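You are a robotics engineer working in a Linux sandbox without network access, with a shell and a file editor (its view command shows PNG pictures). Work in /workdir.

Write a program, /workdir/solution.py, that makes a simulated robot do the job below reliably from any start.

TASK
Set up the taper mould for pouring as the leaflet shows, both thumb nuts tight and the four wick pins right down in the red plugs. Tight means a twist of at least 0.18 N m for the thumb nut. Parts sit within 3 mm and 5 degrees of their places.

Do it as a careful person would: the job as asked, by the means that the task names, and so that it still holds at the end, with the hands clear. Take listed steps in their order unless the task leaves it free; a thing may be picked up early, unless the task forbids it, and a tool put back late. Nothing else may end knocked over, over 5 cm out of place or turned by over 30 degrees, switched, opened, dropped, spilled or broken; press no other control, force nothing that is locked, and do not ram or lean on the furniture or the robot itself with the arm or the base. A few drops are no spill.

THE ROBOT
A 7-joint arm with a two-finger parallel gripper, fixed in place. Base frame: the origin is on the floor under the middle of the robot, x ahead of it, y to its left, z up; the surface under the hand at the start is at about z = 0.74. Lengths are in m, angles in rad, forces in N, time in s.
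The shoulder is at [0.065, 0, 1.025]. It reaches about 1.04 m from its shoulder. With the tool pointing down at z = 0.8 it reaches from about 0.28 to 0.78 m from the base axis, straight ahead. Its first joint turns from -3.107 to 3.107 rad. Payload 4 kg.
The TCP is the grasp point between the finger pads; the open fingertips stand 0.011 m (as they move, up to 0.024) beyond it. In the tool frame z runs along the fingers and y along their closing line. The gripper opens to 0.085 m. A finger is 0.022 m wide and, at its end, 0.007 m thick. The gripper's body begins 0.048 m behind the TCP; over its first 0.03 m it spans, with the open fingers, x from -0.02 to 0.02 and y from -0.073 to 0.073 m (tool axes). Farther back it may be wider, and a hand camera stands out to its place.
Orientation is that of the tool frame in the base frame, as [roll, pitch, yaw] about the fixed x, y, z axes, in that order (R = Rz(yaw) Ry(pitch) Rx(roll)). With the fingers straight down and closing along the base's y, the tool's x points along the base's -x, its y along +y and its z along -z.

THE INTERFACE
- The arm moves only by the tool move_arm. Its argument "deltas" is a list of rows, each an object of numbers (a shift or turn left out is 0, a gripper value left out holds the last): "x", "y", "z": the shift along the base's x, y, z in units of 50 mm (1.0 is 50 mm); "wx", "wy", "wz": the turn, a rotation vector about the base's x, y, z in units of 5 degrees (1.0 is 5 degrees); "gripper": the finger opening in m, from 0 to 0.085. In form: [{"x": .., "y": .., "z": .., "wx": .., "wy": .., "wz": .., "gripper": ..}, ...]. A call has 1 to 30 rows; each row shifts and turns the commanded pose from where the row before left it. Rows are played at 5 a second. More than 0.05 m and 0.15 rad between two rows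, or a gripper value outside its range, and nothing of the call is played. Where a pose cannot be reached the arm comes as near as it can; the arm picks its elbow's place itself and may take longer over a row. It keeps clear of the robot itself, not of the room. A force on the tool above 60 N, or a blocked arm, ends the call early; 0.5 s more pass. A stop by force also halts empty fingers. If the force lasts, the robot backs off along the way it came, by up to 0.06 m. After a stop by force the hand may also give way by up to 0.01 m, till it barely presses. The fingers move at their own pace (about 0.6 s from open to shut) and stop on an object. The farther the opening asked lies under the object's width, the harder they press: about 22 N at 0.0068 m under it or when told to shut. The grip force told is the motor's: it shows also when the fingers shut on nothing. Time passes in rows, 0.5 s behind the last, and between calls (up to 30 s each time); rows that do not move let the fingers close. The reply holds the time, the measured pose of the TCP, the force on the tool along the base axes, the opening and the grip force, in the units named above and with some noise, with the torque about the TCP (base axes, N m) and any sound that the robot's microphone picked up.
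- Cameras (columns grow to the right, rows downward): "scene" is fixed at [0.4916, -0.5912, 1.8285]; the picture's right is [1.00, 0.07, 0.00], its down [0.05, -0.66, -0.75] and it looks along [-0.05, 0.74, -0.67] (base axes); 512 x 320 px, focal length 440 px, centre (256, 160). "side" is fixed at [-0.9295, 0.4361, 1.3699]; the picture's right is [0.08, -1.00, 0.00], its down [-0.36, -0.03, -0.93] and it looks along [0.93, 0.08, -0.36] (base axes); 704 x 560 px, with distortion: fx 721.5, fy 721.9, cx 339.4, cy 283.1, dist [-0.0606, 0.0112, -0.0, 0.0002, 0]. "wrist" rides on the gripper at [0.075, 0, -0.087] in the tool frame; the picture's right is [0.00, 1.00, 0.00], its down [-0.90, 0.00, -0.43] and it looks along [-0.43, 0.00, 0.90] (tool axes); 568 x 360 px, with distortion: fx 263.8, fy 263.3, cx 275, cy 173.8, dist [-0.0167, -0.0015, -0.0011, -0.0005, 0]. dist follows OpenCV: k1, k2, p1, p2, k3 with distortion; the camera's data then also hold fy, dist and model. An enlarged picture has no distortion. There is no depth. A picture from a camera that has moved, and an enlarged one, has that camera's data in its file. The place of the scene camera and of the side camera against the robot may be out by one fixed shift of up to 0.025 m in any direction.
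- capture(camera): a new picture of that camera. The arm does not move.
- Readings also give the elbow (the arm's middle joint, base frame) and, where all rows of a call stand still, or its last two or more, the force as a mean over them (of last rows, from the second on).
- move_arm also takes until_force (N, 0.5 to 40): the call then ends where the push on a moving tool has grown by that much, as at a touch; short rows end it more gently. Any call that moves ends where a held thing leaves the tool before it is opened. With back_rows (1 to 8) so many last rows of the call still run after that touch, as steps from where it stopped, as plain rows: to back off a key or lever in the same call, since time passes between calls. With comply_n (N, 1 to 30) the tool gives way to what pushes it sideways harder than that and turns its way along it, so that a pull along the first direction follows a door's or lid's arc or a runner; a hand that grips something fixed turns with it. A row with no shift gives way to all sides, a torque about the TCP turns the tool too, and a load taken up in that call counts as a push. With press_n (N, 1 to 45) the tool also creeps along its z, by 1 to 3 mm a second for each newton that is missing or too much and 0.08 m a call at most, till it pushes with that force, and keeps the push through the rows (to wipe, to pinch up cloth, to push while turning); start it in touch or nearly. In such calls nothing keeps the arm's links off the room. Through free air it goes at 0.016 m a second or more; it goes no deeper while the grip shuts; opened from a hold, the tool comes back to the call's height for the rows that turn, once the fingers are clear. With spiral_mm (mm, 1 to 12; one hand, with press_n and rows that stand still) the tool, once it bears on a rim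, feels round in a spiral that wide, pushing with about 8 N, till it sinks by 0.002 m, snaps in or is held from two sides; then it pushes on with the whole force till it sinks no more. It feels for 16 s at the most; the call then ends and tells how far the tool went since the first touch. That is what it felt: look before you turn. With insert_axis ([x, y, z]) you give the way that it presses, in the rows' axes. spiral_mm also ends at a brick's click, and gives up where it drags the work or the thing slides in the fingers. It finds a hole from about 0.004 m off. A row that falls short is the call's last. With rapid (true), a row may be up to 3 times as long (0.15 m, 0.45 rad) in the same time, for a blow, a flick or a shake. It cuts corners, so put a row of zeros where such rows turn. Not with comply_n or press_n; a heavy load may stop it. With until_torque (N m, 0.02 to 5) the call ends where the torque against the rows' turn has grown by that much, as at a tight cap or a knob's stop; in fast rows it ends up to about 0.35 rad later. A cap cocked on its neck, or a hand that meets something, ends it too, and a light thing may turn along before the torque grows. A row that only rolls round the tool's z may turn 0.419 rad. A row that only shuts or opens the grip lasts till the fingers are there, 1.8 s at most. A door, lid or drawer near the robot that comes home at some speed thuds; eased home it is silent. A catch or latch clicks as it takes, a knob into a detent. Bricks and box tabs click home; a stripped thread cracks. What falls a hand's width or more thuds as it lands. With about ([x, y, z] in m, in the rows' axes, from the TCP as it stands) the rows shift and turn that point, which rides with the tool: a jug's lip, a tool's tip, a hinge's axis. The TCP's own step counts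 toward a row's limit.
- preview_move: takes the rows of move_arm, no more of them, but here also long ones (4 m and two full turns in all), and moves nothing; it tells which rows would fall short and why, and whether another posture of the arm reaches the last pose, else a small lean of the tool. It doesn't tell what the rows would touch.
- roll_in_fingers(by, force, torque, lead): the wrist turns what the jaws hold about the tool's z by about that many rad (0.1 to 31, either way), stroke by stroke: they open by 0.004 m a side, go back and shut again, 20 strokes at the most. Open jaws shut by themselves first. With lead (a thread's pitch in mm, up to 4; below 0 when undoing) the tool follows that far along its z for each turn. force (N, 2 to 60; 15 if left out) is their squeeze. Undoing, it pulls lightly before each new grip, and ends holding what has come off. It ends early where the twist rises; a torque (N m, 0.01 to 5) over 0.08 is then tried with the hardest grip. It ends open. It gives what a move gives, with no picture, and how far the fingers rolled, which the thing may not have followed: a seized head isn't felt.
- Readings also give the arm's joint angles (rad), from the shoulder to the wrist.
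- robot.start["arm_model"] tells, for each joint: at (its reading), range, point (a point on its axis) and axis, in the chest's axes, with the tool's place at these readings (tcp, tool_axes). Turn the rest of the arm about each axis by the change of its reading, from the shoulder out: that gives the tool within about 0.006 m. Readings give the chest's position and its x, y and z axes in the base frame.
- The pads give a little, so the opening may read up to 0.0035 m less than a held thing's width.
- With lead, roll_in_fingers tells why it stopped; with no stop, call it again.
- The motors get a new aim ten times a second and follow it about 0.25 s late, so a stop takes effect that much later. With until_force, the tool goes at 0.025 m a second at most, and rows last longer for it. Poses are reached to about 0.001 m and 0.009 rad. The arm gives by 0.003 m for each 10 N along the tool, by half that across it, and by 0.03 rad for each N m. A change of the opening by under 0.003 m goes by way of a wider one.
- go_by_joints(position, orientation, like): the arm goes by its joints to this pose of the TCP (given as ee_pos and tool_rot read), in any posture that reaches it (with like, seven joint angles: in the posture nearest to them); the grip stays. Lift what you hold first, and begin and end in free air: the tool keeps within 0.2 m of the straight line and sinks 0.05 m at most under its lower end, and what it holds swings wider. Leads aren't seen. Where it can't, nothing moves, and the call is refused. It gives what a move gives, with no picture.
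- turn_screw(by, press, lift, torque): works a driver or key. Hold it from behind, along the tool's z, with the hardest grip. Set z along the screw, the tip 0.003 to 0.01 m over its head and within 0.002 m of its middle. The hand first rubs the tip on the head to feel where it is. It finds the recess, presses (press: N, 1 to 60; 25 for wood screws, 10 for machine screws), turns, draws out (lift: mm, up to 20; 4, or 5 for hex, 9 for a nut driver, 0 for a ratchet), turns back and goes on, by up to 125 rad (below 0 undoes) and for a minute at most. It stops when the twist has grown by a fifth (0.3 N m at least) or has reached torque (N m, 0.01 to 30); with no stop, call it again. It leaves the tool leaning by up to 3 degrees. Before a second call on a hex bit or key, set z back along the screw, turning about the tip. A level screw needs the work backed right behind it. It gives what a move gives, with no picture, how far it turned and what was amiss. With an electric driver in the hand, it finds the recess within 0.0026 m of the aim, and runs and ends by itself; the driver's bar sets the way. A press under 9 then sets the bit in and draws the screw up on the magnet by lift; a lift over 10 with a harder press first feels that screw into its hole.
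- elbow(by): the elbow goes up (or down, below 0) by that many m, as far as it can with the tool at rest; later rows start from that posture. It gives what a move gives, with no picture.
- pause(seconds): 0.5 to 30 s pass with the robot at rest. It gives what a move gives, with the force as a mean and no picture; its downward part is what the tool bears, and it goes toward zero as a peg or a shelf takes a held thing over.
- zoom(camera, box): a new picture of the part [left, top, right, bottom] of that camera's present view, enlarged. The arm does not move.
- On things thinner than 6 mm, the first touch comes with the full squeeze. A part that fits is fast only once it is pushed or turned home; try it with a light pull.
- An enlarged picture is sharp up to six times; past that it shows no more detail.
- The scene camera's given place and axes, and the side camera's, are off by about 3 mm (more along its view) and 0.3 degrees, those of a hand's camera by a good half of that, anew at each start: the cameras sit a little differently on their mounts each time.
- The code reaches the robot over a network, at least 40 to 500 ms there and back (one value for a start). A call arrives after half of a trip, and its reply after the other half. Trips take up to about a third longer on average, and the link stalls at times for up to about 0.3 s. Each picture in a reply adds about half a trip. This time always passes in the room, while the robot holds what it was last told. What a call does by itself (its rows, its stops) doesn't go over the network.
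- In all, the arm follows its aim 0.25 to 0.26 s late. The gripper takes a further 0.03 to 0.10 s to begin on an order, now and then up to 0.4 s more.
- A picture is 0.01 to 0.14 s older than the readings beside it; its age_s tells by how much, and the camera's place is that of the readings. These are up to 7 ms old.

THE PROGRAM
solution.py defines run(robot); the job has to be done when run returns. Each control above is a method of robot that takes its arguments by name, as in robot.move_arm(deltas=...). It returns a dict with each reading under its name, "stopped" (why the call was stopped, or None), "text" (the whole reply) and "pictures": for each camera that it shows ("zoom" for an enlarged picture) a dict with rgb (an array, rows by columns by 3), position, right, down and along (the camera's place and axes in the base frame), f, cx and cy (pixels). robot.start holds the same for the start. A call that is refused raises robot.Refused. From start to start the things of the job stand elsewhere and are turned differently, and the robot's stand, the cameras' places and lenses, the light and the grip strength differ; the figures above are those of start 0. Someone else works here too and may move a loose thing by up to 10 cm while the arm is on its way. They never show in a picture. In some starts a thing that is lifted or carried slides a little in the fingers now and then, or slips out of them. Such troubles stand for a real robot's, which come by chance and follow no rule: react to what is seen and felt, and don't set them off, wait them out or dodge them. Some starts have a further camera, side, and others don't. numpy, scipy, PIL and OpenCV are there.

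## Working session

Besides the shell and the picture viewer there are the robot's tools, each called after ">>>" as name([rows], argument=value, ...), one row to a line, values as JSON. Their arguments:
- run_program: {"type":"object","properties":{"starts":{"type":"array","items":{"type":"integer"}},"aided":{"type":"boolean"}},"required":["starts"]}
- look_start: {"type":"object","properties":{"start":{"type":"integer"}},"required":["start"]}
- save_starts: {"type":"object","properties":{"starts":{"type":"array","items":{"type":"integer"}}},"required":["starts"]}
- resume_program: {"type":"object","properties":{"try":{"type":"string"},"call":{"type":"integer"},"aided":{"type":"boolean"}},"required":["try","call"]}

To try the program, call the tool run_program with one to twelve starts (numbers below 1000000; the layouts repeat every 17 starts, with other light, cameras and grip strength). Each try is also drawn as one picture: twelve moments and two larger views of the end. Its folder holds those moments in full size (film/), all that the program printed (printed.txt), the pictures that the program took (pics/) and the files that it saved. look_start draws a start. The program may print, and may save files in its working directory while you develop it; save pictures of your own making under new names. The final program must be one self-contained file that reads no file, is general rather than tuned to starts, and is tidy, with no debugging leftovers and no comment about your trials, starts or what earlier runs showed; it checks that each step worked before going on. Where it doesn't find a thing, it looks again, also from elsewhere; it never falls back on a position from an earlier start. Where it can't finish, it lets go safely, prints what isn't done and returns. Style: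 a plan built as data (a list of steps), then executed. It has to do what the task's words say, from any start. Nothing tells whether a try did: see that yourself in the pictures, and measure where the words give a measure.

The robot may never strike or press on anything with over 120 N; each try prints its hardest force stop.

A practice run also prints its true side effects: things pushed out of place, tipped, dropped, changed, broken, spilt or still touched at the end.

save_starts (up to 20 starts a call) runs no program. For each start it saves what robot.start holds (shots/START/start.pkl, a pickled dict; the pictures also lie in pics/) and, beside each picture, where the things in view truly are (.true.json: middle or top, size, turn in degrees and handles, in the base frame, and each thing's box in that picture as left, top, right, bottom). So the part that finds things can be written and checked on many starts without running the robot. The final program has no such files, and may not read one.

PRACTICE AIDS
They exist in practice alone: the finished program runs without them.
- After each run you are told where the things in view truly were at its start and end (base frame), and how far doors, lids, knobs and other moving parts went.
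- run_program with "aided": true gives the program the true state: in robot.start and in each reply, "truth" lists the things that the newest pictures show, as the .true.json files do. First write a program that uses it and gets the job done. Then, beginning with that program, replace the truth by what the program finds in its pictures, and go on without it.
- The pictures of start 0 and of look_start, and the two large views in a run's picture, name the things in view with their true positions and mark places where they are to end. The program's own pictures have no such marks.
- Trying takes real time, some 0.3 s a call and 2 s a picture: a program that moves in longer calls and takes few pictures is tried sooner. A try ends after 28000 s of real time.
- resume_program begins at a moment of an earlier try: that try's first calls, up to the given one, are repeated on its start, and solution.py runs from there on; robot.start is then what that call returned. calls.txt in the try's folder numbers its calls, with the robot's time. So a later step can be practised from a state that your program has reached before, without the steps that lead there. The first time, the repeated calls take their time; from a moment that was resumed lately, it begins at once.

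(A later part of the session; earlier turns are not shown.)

```bash
cd /workdir && cat dev/ends.py; for s in 194 424242 50021 199; do echo == $s; ls runs/043_start$s/film; ls runs/043_start$s/pics | grep png | tr '\n' ' '; echo; cat runs/043_start$s/printed.txt; done; for d in runs/04[23]*; do cmp -s $d/solution.py solution.py || echo differs $d; done; cut -c1-170 runs/043_start194/calls.txt | head -5; wc -l runs/043_start194/calls.txt
```

```text
import sys,glob
from PIL import Image, ImageDraw
ds=sorted(glob.glob(f'runs/{sys.argv[1]}_*')); M=Image.new('RGB',(1600,1200))
for k,d in enumerate(ds):
    ps=sorted(glob.glob(d+'/pics/*zoom*.png'),key=lambda s:int(s.split('/')[-1].split('_')[0]))
    im=Image.open(ps[-4]).convert('RGB'); im.thumbnail((533,300)); ImageDraw.Draw(im).text((4,4),d[5:],fill='yellow'); M.paste(im,(533*(k%3),300*(k//3)))
M.save(f'pics/ends_{sys.argv[1]}.png')
== 194
00_0s.png
01_49s.png
02_92s.png
03_158s.png
04_232s.png
05_374s.png
06_520s.png
07_755s.png
08_937s.png
09_1221s.png
10_1425s.png
11_1703s.png
000_scene.png 000_side.png 000_wrist.png 009_zoom.png 010_zoom.png 014_zoom.png 015_zoom.png 019_zoom.png 020_zoom.png 024_zoom.png 025_zoom.png 027_zoom.png 028_zoom.png 031_zoom.png 032_zoom.png 035_zoom.png 036_zoom.png 038_zoom.png 039_zoom.png 042_zoom.png 043_zoom.png 046_zoom.png 047_zoom.png 049_zoom.png 050_zoom.png 053_zoom.png 054_zoom.png 058_zoom.png 059_zoom.png 063_zoom.png 064_zoom.png 067_zoom.png 070_zoom.png 074_zoom.png 078_zoom.png 081_zoom.png 084_zoom.png 085_zoom.png 088_zoom.png 095_zoom.png 097_zoom.png 101_zoom.png 109_zoom.png 111_zoom.png 112_zoom.png 115_zoom.png 121_zoom.png 122_zoom.png 126_zoom.png 134_zoom.png 136_zoom.png 137_zoom.png 140_zoom.png 146_zoom.png 147_zoom.png 150_zoom.png 158_zoom.png 160_zoom.png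 161_zoom.png 163_zoom.png 170_zoom.png 171_zoom.png 175_zoom.png 181_zoom.png 183_zoom.png 184_zoom.png 186_zoom.png 194_zoom.png 195_zoom.png 198_zoom.png 204_zoom.png 206_zoom.png 207_zoom.png 209_zoom.png 217_zoom.png 218_zoom.png 221_zoom.png 226_zoom.png 228_zoom.png 229_zoom.png 231_zoom.png 237_zoom.png 238_zoom.png 241_zoom.png 249_zoom.png 252_zoom.png 253_zoom.png 255_zoom.png 260_zoom.png 261_zoom.png 265_zoom.png 271_zoom.png 273_zoom.png 274_zoom.png 276_zoom.png 282_zoom.png 288_zoom.png 289_zoom.png 292_zoom.png 299_zoom.png 300_zoom.png 303_zoom.png 310_zoom.png 314_zoom.png 316_zoom.png 318_zoom.png 321_zoom.png 323_zoom.png 326_zoom.png 327_zoom.png 330_zoom.png 336_zoom.png 337_zoom.png 340_zoom.png 347_zoom.png 349_zoom.png 350_zoom.png 352_zoom.png 357_zoom.png 358_zoom.png 361_zoom.png 366_zoom.png 368_zoom.png 377_zoom.png 379_zoom.png 380_zoom.png 382_zoom.png 389_zoom.png 390_zoom.png 393_zoom.png 398_zoom.png 400_zoom.png 413_zoom.png 415_zoom.png 422_zoom.png 425_zoom.png 435_zoom.png 437_zoom.png 442_zoom.png 445_zoom.png 450_zoom.png 452_zoom.png 453_zoom.png 455_zoom.png 460_zoom.png 463_zoom.png 465_zoom.png 473_zoom.png 475_zoom.png 482_zoom.png 484_zoom.png 485_zoom.png 487_zoom.png 494_zoom.png 497_zoom.png 499_zoom.png 506_zoom.png 509_zoom.png 516_zoom.png 518_zoom.png 519_zoom.png 521_zoom.png 528_zoom.png 531_zoom.png 533_zoom.png 542_zoom.png 544_zoom.png 552_zoom.png 554_zoom.png 555_zoom.png 557_zoom.png 562_zoom.png 565_zoom.png 567_zoom.png 577_zoom.png 579_zoom.png 586_zoom.png 588_zoom.png 591_zoom.png 593_zoom.png 596_zoom.png 599_zoom.png 
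pouring head on the tubes: the head does not sit as it should
== 424242
00_0s.png
01_43s.png
02_107s.png
03_157s.png
04_224s.png
05_313s.png
06_492s.png
07_703s.png
08_918s.png
09_1131s.png
10_1397s.png
11_1577s.png
000_scene.png 000_side.png 000_wrist.png 006_zoom.png 007_zoom.png 011_zoom.png 012_zoom.png 015_zoom.png 016_zoom.png 020_zoom.png 021_zoom.png 023_zoom.png 024_zoom.png 027_zoom.png 028_zoom.png 030_zoom.png 031_zoom.png 033_zoom.png 034_zoom.png 037_zoom.png 038_zoom.png 040_zoom.png 041_zoom.png 043_zoom.png 044_zoom.png 047_zoom.png 048_zoom.png 051_zoom.png 052_zoom.png 056_zoom.png 057_zoom.png 060_zoom.png 062_zoom.png 066_zoom.png 070_zoom.png 073_zoom.png 076_zoom.png 077_zoom.png 080_zoom.png 089_zoom.png 092_zoom.png 094_zoom.png 098_zoom.png 101_zoom.png 104_zoom.png 105_zoom.png 108_zoom.png 109_zoom.png 111_zoom.png 112_zoom.png 115_zoom.png 116_zoom.png 120_zoom.png 121_zoom.png 125_zoom.png 128_zoom.png 132_zoom.png 135_zoom.png 139_zoom.png 140_zoom.png 142_zoom.png 150_zoom.png 151_zoom.png 155_zoom.png 160_zoom.png 162_zoom.png 163_zoom.png 166_zoom.png 171_zoom.png 172_zoom.png 176_zoom.png 183_zoom.png 185_zoom.png 186_zoom.png 188_zoom.png 194_zoom.png 195_zoom.png 199_zoom.png 203_zoom.png 205_zoom.png 206_zoom.png 209_zoom.png 215_zoom.png 216_zoom.png 220_zoom.png 226_zoom.png 229_zoom.png 230_zoom.png 232_zoom.png 240_zoom.png 241_zoom.png 245_zoom.png 253_zoom.png 255_zoom.png 256_zoom.png 259_zoom.png 266_zoom.png 267_zoom.png 271_zoom.png 276_zoom.png 278_zoom.png 279_zoom.png 281_zoom.png 289_zoom.png 290_zoom.png 293_zoom.png 301_zoom.png 304_zoom.png 305_zoom.png 307_zoom.png 314_zoom.png 315_zoom.png 319_zoom.png 324_zoom.png 326_zoom.png 327_zoom.png 329_zoom.png 336_zoom.png 342_zoom.png 343_zoom.png 345_zoom.png 357_zoom.png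 358_zoom.png 362_zoom.png 371_zoom.png 373_zoom.png 374_zoom.png 376_zoom.png 381_zoom.png 383_zoom.png 386_zoom.png 388_zoom.png 391_zoom.png 393_zoom.png 394_zoom.png 398_zoom.png 407_zoom.png 409_zoom.png 410_zoom.png 412_zoom.png 415_zoom.png 417_zoom.png 419_zoom.png 423_zoom.png 425_zoom.png 427_zoom.png 428_zoom.png 430_zoom.png 431_zoom.png 434_zoom.png 435_zoom.png 438_zoom.png 439_zoom.png 441_zoom.png 442_zoom.png 444_zoom.png 446_zoom.png 450_zoom.png 453_zoom.png 455_zoom.png 456_zoom.png 458_zoom.png 464_zoom.png 465_zoom.png 468_zoom.png 475_zoom.png 477_zoom.png 488_zoom.png 490_zoom.png 491_zoom.png 493_zoom.png 501_zoom.png 502_zoom.png 505_zoom.png 512_zoom.png 514_zoom.png 524_zoom.png 526_zoom.png 532_zoom.png 535_zoom.png 541_zoom.png 543_zoom.png 551_zoom.png 554_zoom.png 560_zoom.png 562_zoom.png 563_zoom.png 565_zoom.png 573_zoom.png 576_zoom.png 578_zoom.png 584_zoom.png 586_zoom.png 593_zoom.png 595_zoom.png 596_zoom.png 598_zoom.png 608_zoom.png 611_zoom.png 613_zoom.png 619_zoom.png 621_zoom.png 629_zoom.png 631_zoom.png 632_zoom.png 634_zoom.png 640_zoom.png 643_zoom.png 645_zoom.png 653_zoom.png 655_zoom.png 662_zoom.png 664_zoom.png 665_zoom.png 667_zoom.png 673_zoom.png 676_zoom.png 678_zoom.png 684_zoom.png 686_zoom.png 693_zoom.png 696_zoom.png 699_zoom.png 701_zoom.png 704_zoom.png 706_zoom.png 
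plug 1 in its socket: the plug has left the fingers
thumb nut 1 on its stud: the nut is not as it was seen
== 50021
00_0s.png
01_36s.png
02_77s.png
03_142s.png
04_213s.png
05_313s.png
06_458s.png
07_633s.png
08_881s.png
09_1136s.png
10_1334s.png
11_1551s.png
000_scene.png 000_side.png 000_wrist.png 007_zoom.png 008_zoom.png 011_zoom.png 012_zoom.png 016_zoom.png 017_zoom.png 021_zoom.png 022_zoom.png 024_zoom.png 025_zoom.png 027_zoom.png 029_zoom.png 031_zoom.png 032_zoom.png 034_zoom.png 035_zoom.png 038_zoom.png 039_zoom.png 041_zoom.png 042_zoom.png 045_zoom.png 046_zoom.png 049_zoom.png 050_zoom.png 054_zoom.png 055_zoom.png 059_zoom.png 060_zoom.png 064_zoom.png 067_zoom.png 071_zoom.png 075_zoom.png 078_zoom.png 081_zoom.png 082_zoom.png 085_zoom.png 091_zoom.png 092_zoom.png 100_zoom.png 103_zoom.png 105_zoom.png 109_zoom.png 113_zoom.png 115_zoom.png 116_zoom.png 119_zoom.png 125_zoom.png 126_zoom.png 129_zoom.png 137_zoom.png 139_zoom.png 140_zoom.png 143_zoom.png 148_zoom.png 149_zoom.png 153_zoom.png 159_zoom.png 161_zoom.png 162_zoom.png 165_zoom.png 170_zoom.png 171_zoom.png 175_zoom.png 180_zoom.png 183_zoom.png 184_zoom.png 186_zoom.png 191_zoom.png 192_zoom.png 196_zoom.png 206_zoom.png 208_zoom.png 209_zoom.png 211_zoom.png 217_zoom.png 218_zoom.png 221_zoom.png 227_zoom.png 229_zoom.png 230_zoom.png 232_zoom.png 239_zoom.png 240_zoom.png 243_zoom.png 249_zoom.png 251_zoom.png 252_zoom.png 255_zoom.png 260_zoom.png 261_zoom.png 264_zoom.png 269_zoom.png 271_zoom.png 272_zoom.png 274_zoom.png 281_zoom.png 288_zoom.png 289_zoom.png 292_zoom.png 299_zoom.png 300_zoom.png 304_zoom.png 313_zoom.png 315_zoom.png 316_zoom.png 318_zoom.png 325_zoom.png 328_zoom.png 330_zoom.png 333_zoom.png 335_zoom.png 338_zoom.png 339_zoom.png 341_zoom.png 342_zoom.png 345_zoom.png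 346_zoom.png 350_zoom.png 351_zoom.png 354_zoom.png 355_zoom.png 357_zoom.png 359_zoom.png 362_zoom.png 365_zoom.png 369_zoom.png 370_zoom.png 372_zoom.png 377_zoom.png 378_zoom.png 381_zoom.png 389_zoom.png 392_zoom.png 393_zoom.png 395_zoom.png 401_zoom.png 402_zoom.png 405_zoom.png 410_zoom.png 412_zoom.png 421_zoom.png 424_zoom.png 425_zoom.png 427_zoom.png 433_zoom.png 434_zoom.png 437_zoom.png 444_zoom.png 446_zoom.png 456_zoom.png 458_zoom.png 468_zoom.png 472_zoom.png 477_zoom.png 479_zoom.png 485_zoom.png 487_zoom.png 496_zoom.png 498_zoom.png 499_zoom.png 501_zoom.png 506_zoom.png 509_zoom.png 511_zoom.png 521_zoom.png 523_zoom.png 531_zoom.png 533_zoom.png 534_zoom.png 536_zoom.png 542_zoom.png 545_zoom.png 547_zoom.png 555_zoom.png 557_zoom.png 565_zoom.png 567_zoom.png 568_zoom.png 570_zoom.png 576_zoom.png 579_zoom.png 581_zoom.png 589_zoom.png 591_zoom.png 598_zoom.png 600_zoom.png 601_zoom.png 603_zoom.png 608_zoom.png 612_zoom.png 614_zoom.png 621_zoom.png 623_zoom.png 630_zoom.png 632_zoom.png 634_zoom.png 636_zoom.png 639_zoom.png 641_zoom.png 
plug 1 in its socket: the plug has left the fingers
pin guide on the head: the guide has left the fingers
== 199
00_0s.png
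01_37s.png
02_73s.png
03_120s.png
04_193s.png
05_289s.png
06_364s.png
07_510s.png
08_787s.png
09_1144s.png
10_1269s.png
11_1417s.png
000_scene.png 000_side.png 000_wrist.png 005_zoom.png 006_zoom.png 009_zoom.png 010_zoom.png 013_zoom.png 014_zoom.png 016_zoom.png 017_zoom.png 019_zoom.png 020_zoom.png 023_zoom.png 024_zoom.png 026_zoom.png 027_zoom.png 030_zoom.png 031_zoom.png 033_zoom.png 034_zoom.png 036_zoom.png 037_zoom.png 040_zoom.png 041_zoom.png 043_zoom.png 044_zoom.png 048_zoom.png 049_zoom.png 052_zoom.png 053_zoom.png 057_zoom.png 061_zoom.png 065_zoom.png 069_zoom.png 072_zoom.png 075_zoom.png 076_zoom.png 079_zoom.png 087_zoom.png 088_zoom.png 092_zoom.png 100_zoom.png 103_zoom.png 104_zoom.png 106_zoom.png 113_zoom.png 114_zoom.png 118_zoom.png 125_zoom.png 127_zoom.png 128_zoom.png 131_zoom.png 138_zoom.png 139_zoom.png 142_zoom.png 150_zoom.png 152_zoom.png 153_zoom.png 156_zoom.png 161_zoom.png 162_zoom.png 166_zoom.png 172_zoom.png 174_zoom.png 175_zoom.png 177_zoom.png 183_zoom.png 184_zoom.png 187_zoom.png 192_zoom.png 194_zoom.png 195_zoom.png 197_zoom.png 204_zoom.png 205_zoom.png 208_zoom.png 215_zoom.png 218_zoom.png 219_zoom.png 221_zoom.png 226_zoom.png 227_zoom.png 231_zoom.png 235_zoom.png 237_zoom.png 238_zoom.png 240_zoom.png 246_zoom.png 252_zoom.png 253_zoom.png 256_zoom.png 261_zoom.png 262_zoom.png 265_zoom.png 270_zoom.png 272_zoom.png 273_zoom.png 275_zoom.png 281_zoom.png 287_zoom.png 288_zoom.png 290_zoom.png 296_zoom.png 297_zoom.png 300_zoom.png 305_zoom.png 309_zoom.png 310_zoom.png 312_zoom.png 318_zoom.png 319_zoom.png 322_zoom.png 329_zoom.png 331_zoom.png 332_zoom.png 334_zoom.png 339_zoom.png 340_zoom.png 344_zoom.png 348_zoom.png 350_zoom.png 359_zoom.png 362_zoom.png 363_zoom.png 366_zoom.png 371_zoom.png 372_zoom.png 375_zoom.png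 380_zoom.png 382_zoom.png 392_zoom.png 395_zoom.png 404_zoom.png 406_zoom.png 415_zoom.png 418_zoom.png 426_zoom.png 428_zoom.png 433_zoom.png 435_zoom.png 436_zoom.png 438_zoom.png 443_zoom.png 446_zoom.png 448_zoom.png 455_zoom.png 457_zoom.png 464_zoom.png 466_zoom.png 467_zoom.png 469_zoom.png 476_zoom.png 479_zoom.png 481_zoom.png 487_zoom.png 489_zoom.png 497_zoom.png 499_zoom.png 500_zoom.png 502_zoom.png 508_zoom.png 511_zoom.png 513_zoom.png 519_zoom.png 521_zoom.png 529_zoom.png 531_zoom.png 532_zoom.png 534_zoom.png 540_zoom.png 543_zoom.png 545_zoom.png 554_zoom.png 556_zoom.png 563_zoom.png 566_zoom.png 568_zoom.png 570_zoom.png 572_zoom.png 575_zoom.png 
1 3.6 s move_arm
2 5.8 s move_arm
3 14.5 s move_arm
4 18.6 s move_arm
5 19.9 s elbow
540 runs/043_start194/calls.txt
```

View /workdir/runs/043_start194/film.png

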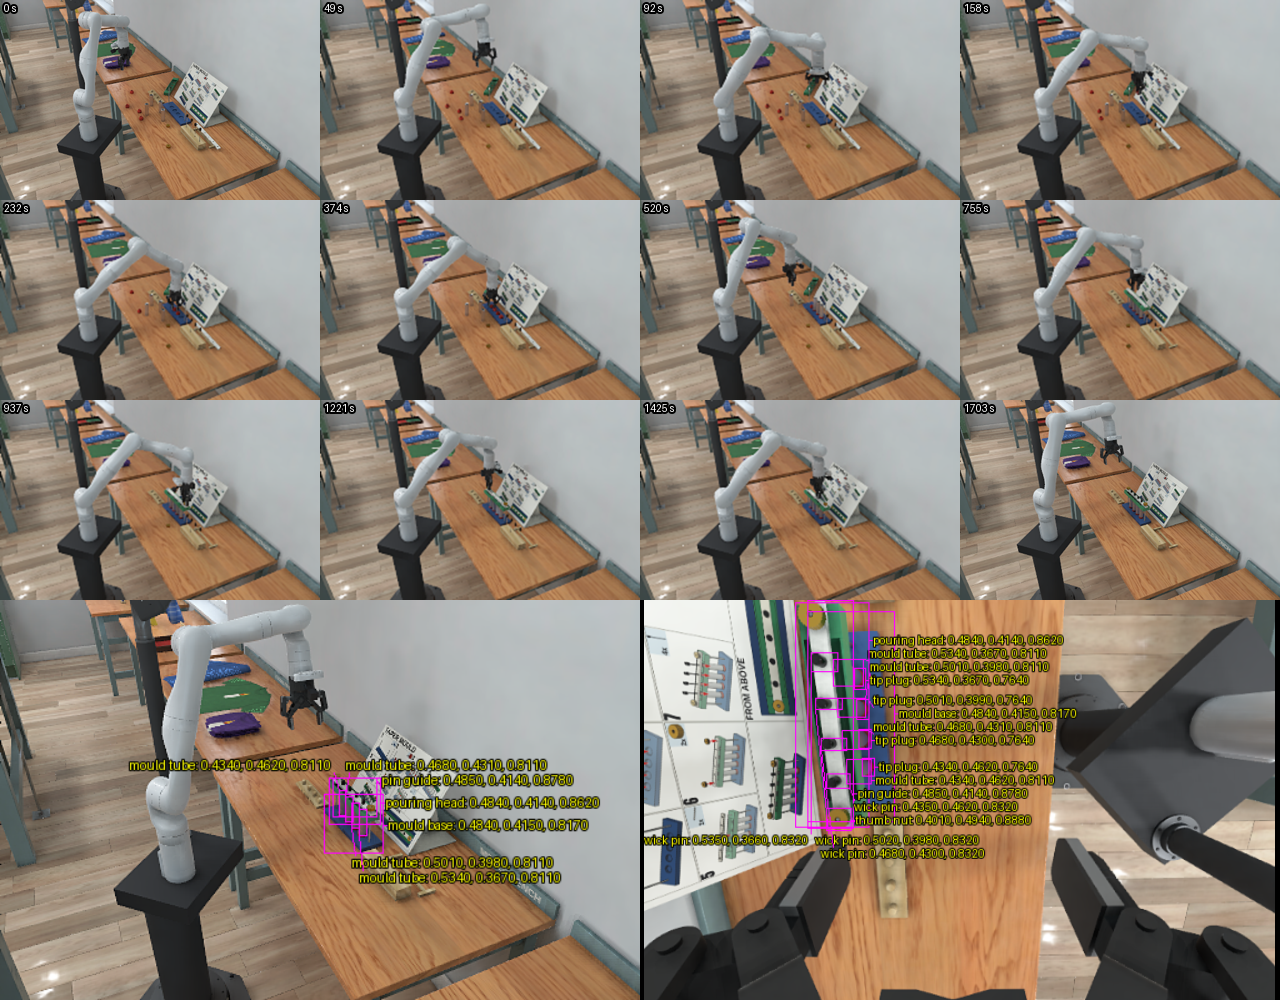

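```bash
cd /workdir && python3 - <<'E'
import glob
from PIL import Image, ImageDraw
M=Image.new('RGB',(1600,1200))
for r,s in enumerate(['194','424242','50021','199']):
    d=f'runs/043_start{s}'
    ps=sorted(glob.glob(d+'/pics/*zoom*.png'),key=lambda s:int(s.split('/')[-1].split('_')[0]))
    for c,p in enumerate(ps[-3:]):
        im=Image.open(p).convert('RGB'); im.thumbnail((533,300)); ImageDraw.Draw(im).text((4,4),s+' '+p[-12:],fill='yellow'); M.paste(im,(533*c,300*r))
M.save('pics/ends_043b.png')
M=Image.new('RGB',(1600,1200))
for k,n in enumerate([276,282,299,300,303,310,314,316,318,321,323,326]):
    im=Image.open(f'runs/043_start194/pics/{n:03d}_zoom.png').convert('RGB'); im.thumbnail((533,300)); ImageDraw.Draw(im).text((4,4),str(n),fill='yellow'); M.paste(im,(533*(k%3),300*(k//3)))
M.save('pics/head_194.png')
E
sed -n 225,275p runs/043_start194/calls.txt | cut -c1-150
```

```text
225 556.0 s move_arm
226 557.5 s move_arm
227 560.5 s move_arm
228 561.0 s zoom
229 566.3 s move_arm
230 566.8 s zoom
231 567.6 s zoom
232 574.2 s move_arm
233 574.7 s zoom
234 578.1 s move_arm
235 579.7 s move_arm
236 583.0 s move_arm
237 588.1 s move_arm
238 588.6 s zoom
239 591.0 s move_arm
240 602.0 s move_arm
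241 603.6 s move_arm
242 606.6 s move_arm
243 609.7 s move_arm
244 610.2 s zoom
245 610.9 s zoom
246 617.3 s move_arm
247 617.8 s zoom
248 621.1 s move_arm
249 622.7 s move_arm
250 625.9 s move_arm
251 632.9 s move_arm
252 634.6 s move_arm
253 636.3 s elbow
254 636.8 s zoom
255 637.5 s zoom
256 640.5 s move_arm
257 642.4 s move_arm
258 642.9 s zoom
259 644.5 s move_arm
260 649.5 s move_arm
261 667.7 s move_arm
262 669.7 s move_arm
263 672.6 s move_arm
264 673.1 s zoom
265 676.6 s move_arm
266 679.8 s move_arm
267 680.3 s zoom
268 685.6 s move_arm
269 686.1 s zoom
270 691.5 s move_arm
271 692.0 s zoom
272 697.5 s move_arm
273 699.6 s elbow
274 700.1 s zoom
275 706.3 s move_arm
```

View /workdir/pics/ends_043b.png

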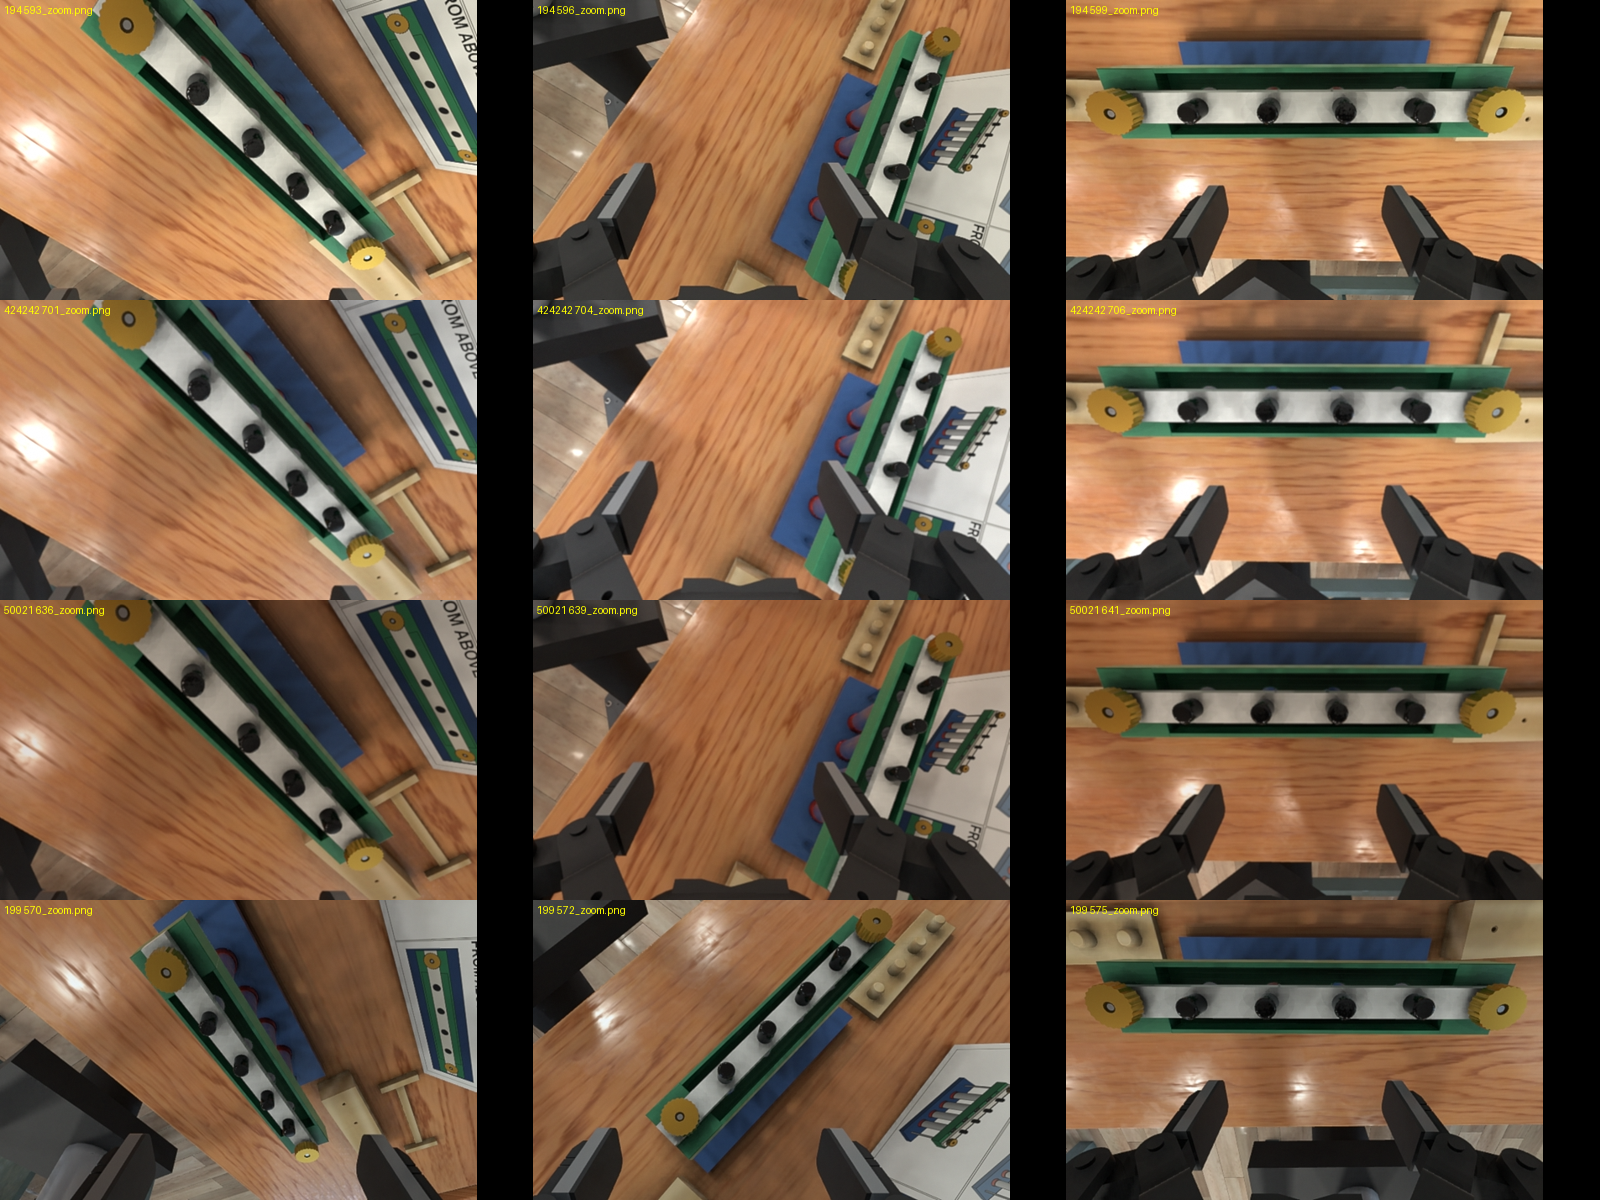

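View /workdir/pics/head_194.png

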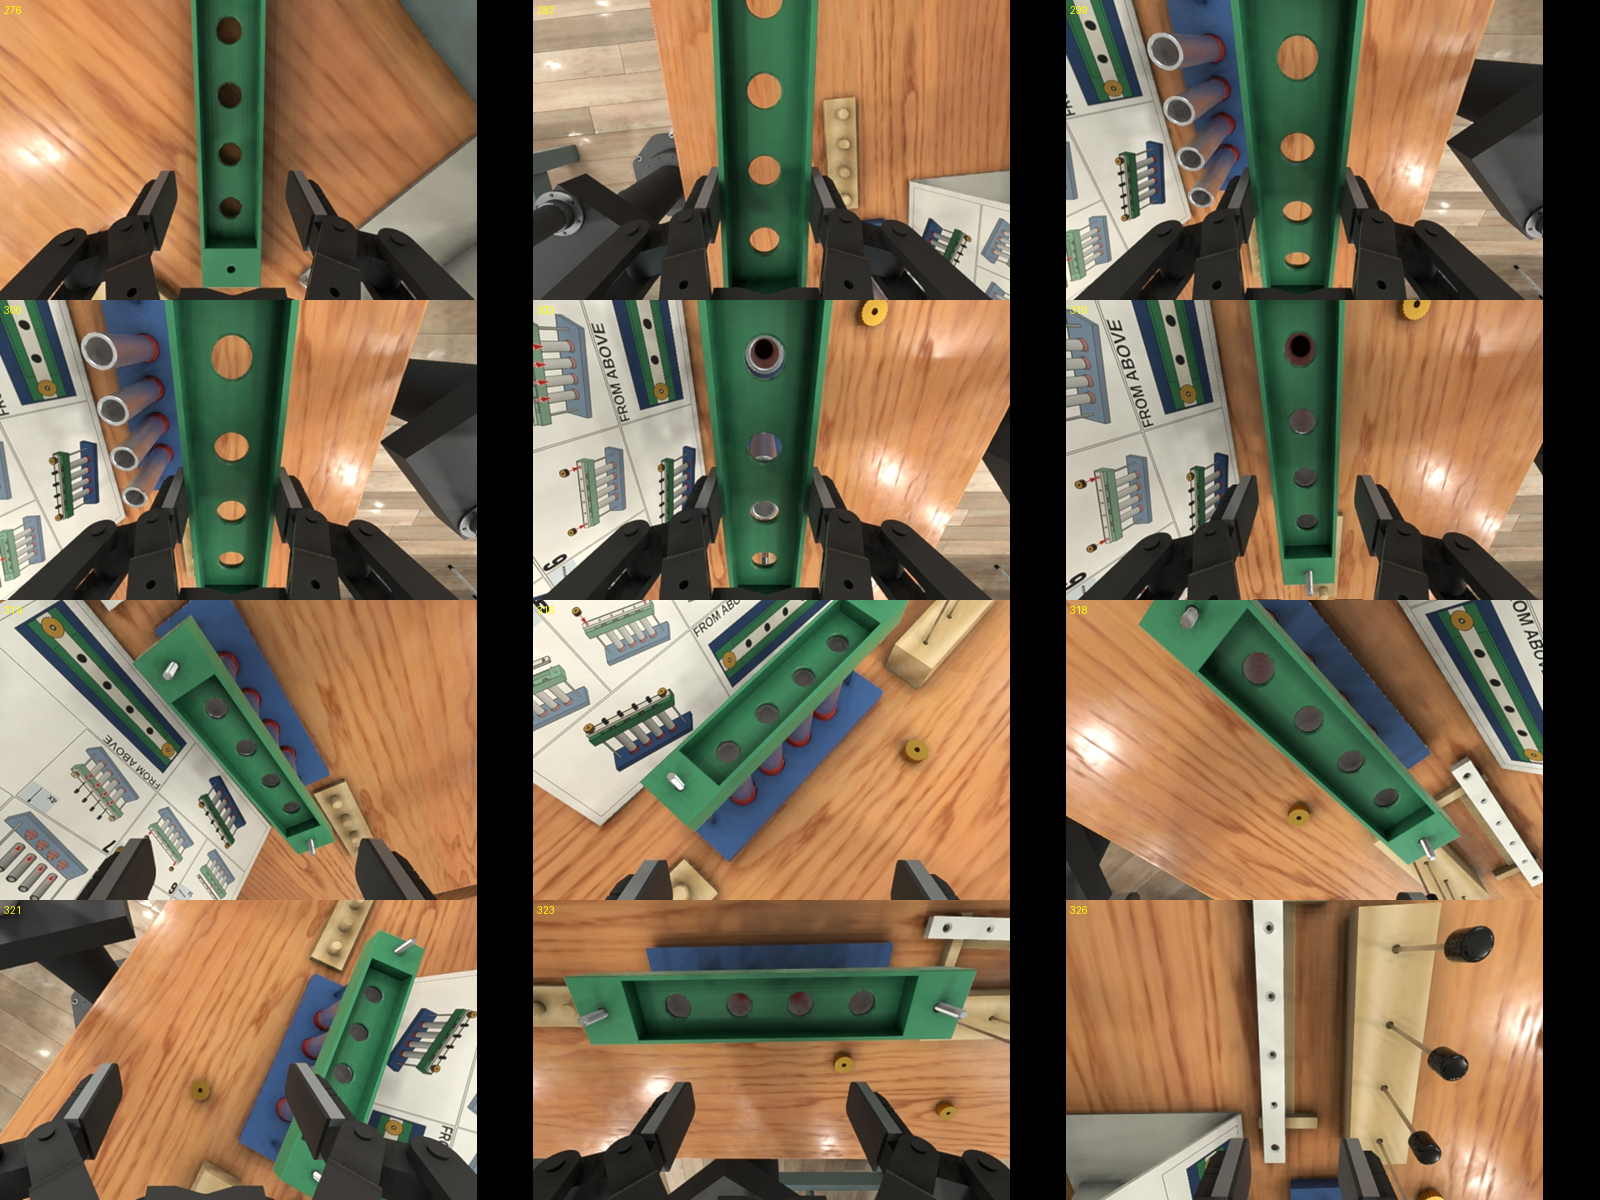

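```bash
cd /workdir && python3 -c "import ast;ast.parse(open('solution.py').read());print('parses')"; grep -n "^import\|^from" solution.py; grep -niE "trial|debug|trace|truth|practice|aided|earlier run|start [0-9]|pickle|imread|np\.load" solution.py; sed -n 2060,2123p solution.py
```

```text
parses
6:import contextlib
7:import copy
8:import functools
9:import itertools
10:import math
11:from collections import Counter, namedtuple
12:from dataclasses import dataclass
14:import cv2
15:import numpy as np
16:from scipy import ndimage
17:from scipy.spatial import cKDTree
18:from scipy.spatial.transform import Rotation
484:        best = max(best, fit(kind, guess, views, spread, reach), key=lambda trial: trial[1])
725:        trials, found = [], []
731:                trials.append(max(fits, key=lambda trial: trial[1] + 0.1 * (lean(trial[0]) < 10 * DEG)))
733:            for place, quality in sorted(trials, key=lambda trial: -trial[1]):
754:            for trial in (place, quality), best_fit(kind, tipped, self.views, LOOSE, 7 * MM, 0.8):
755:                place, quality = rated(kind, *trial, self.views)
    def leave(self):
        """Sets down what is held and takes the open hand up and away."""
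        self.rise(0.05)
        if self.held is not None:
            self.put_away()
        self.travel(station(bearing(self.arm.tool[:3, 3]), 0.45, 1.24), FULL_OPENING)


Step = namedtuple("Step", "words action seat details", defaults=((),))
PLAN = [
    *(Step(f"plug {k} in its socket", Job.place, seat) for k, seat in enumerate(PLUGS, 1)),
    *(Step(f"tube {k} on its plug", Job.place, seat) for k, seat in enumerate(TUBES, 1)),
    Step("pouring head on the tubes", Job.place, HEAD_SEAT),
    Step("pin guide on the head", Job.place, GUIDE_SEAT),
    # One nut tightened alone would tip the head over the outer tube, so both come down before either pulls.
    Step("thumb nut 1 on its stud", Job.place, NUTS[0]),
    Step("thumb nut 1 run down", Job.run_down, NUTS[0], (5,)),
    Step("thumb nut 2 on its stud", Job.place, NUTS[1]),
    Step("thumb nut 2 snug", Job.tighten, NUTS[1], (8, SNUG)),
    Step("thumb nut 1 snug", Job.tighten, NUTS[0], (3, SNUG)),
    Step("thumb nut 2 tight", Job.tighten, NUTS[1], (3, TIGHT)),
    Step("thumb nut 1 tight", Job.tighten, NUTS[0], (3, TIGHT)),
    Step("thumb nut 2 still tight", Job.tighten, NUTS[1], (3, TIGHT)),
    *(Step(f"wick pin {k} {words}", action, seat) for k, seat in enumerate(PINS, 1)
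      for words, action in (("through the guide", Job.place), ("right down in its plug", Job.press))),
    Step("the whole mould looked over", Job.look_over, HEAD_SEAT),
]


def work(job, done):
    """Takes the steps in their order. After a setback, those whose part has left its seat are taken again."""
    setbacks, upset = 0, False
    while len(done) < len(PLAN):
        step = next(step for step in PLAN if step not in done)
        try:
            if job.scene is None:
                job.begin()
            elif upset:
                job.recover()
                done -= {each for each in done if each.seat not in job.scene.seated}
            else:
                step.action(job, step.seat, *step.details)
                done.add(step)
            upset = False
        except (Setback, job.arm.robot.Refused) as setback:
            print(f"{step.words}: {setback}")
            setbacks, upset = setbacks + 1, True
            if setbacks > 18:
                raise Unfinished("too much has gone wrong") from setback


def run(robot):
    job, done = Job(robot), set()
    try:
        work(job, done)
    except Unfinished as reason:
        print(f"Stopping: {reason}")
    try:
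        job.leave()
    except (Setback, Unfinished, robot.Refused) as reason:
        print(f"While leaving: {reason}")
    for step in PLAN:
        if step not in done:
            print(f"Not done: {step.words}")
```

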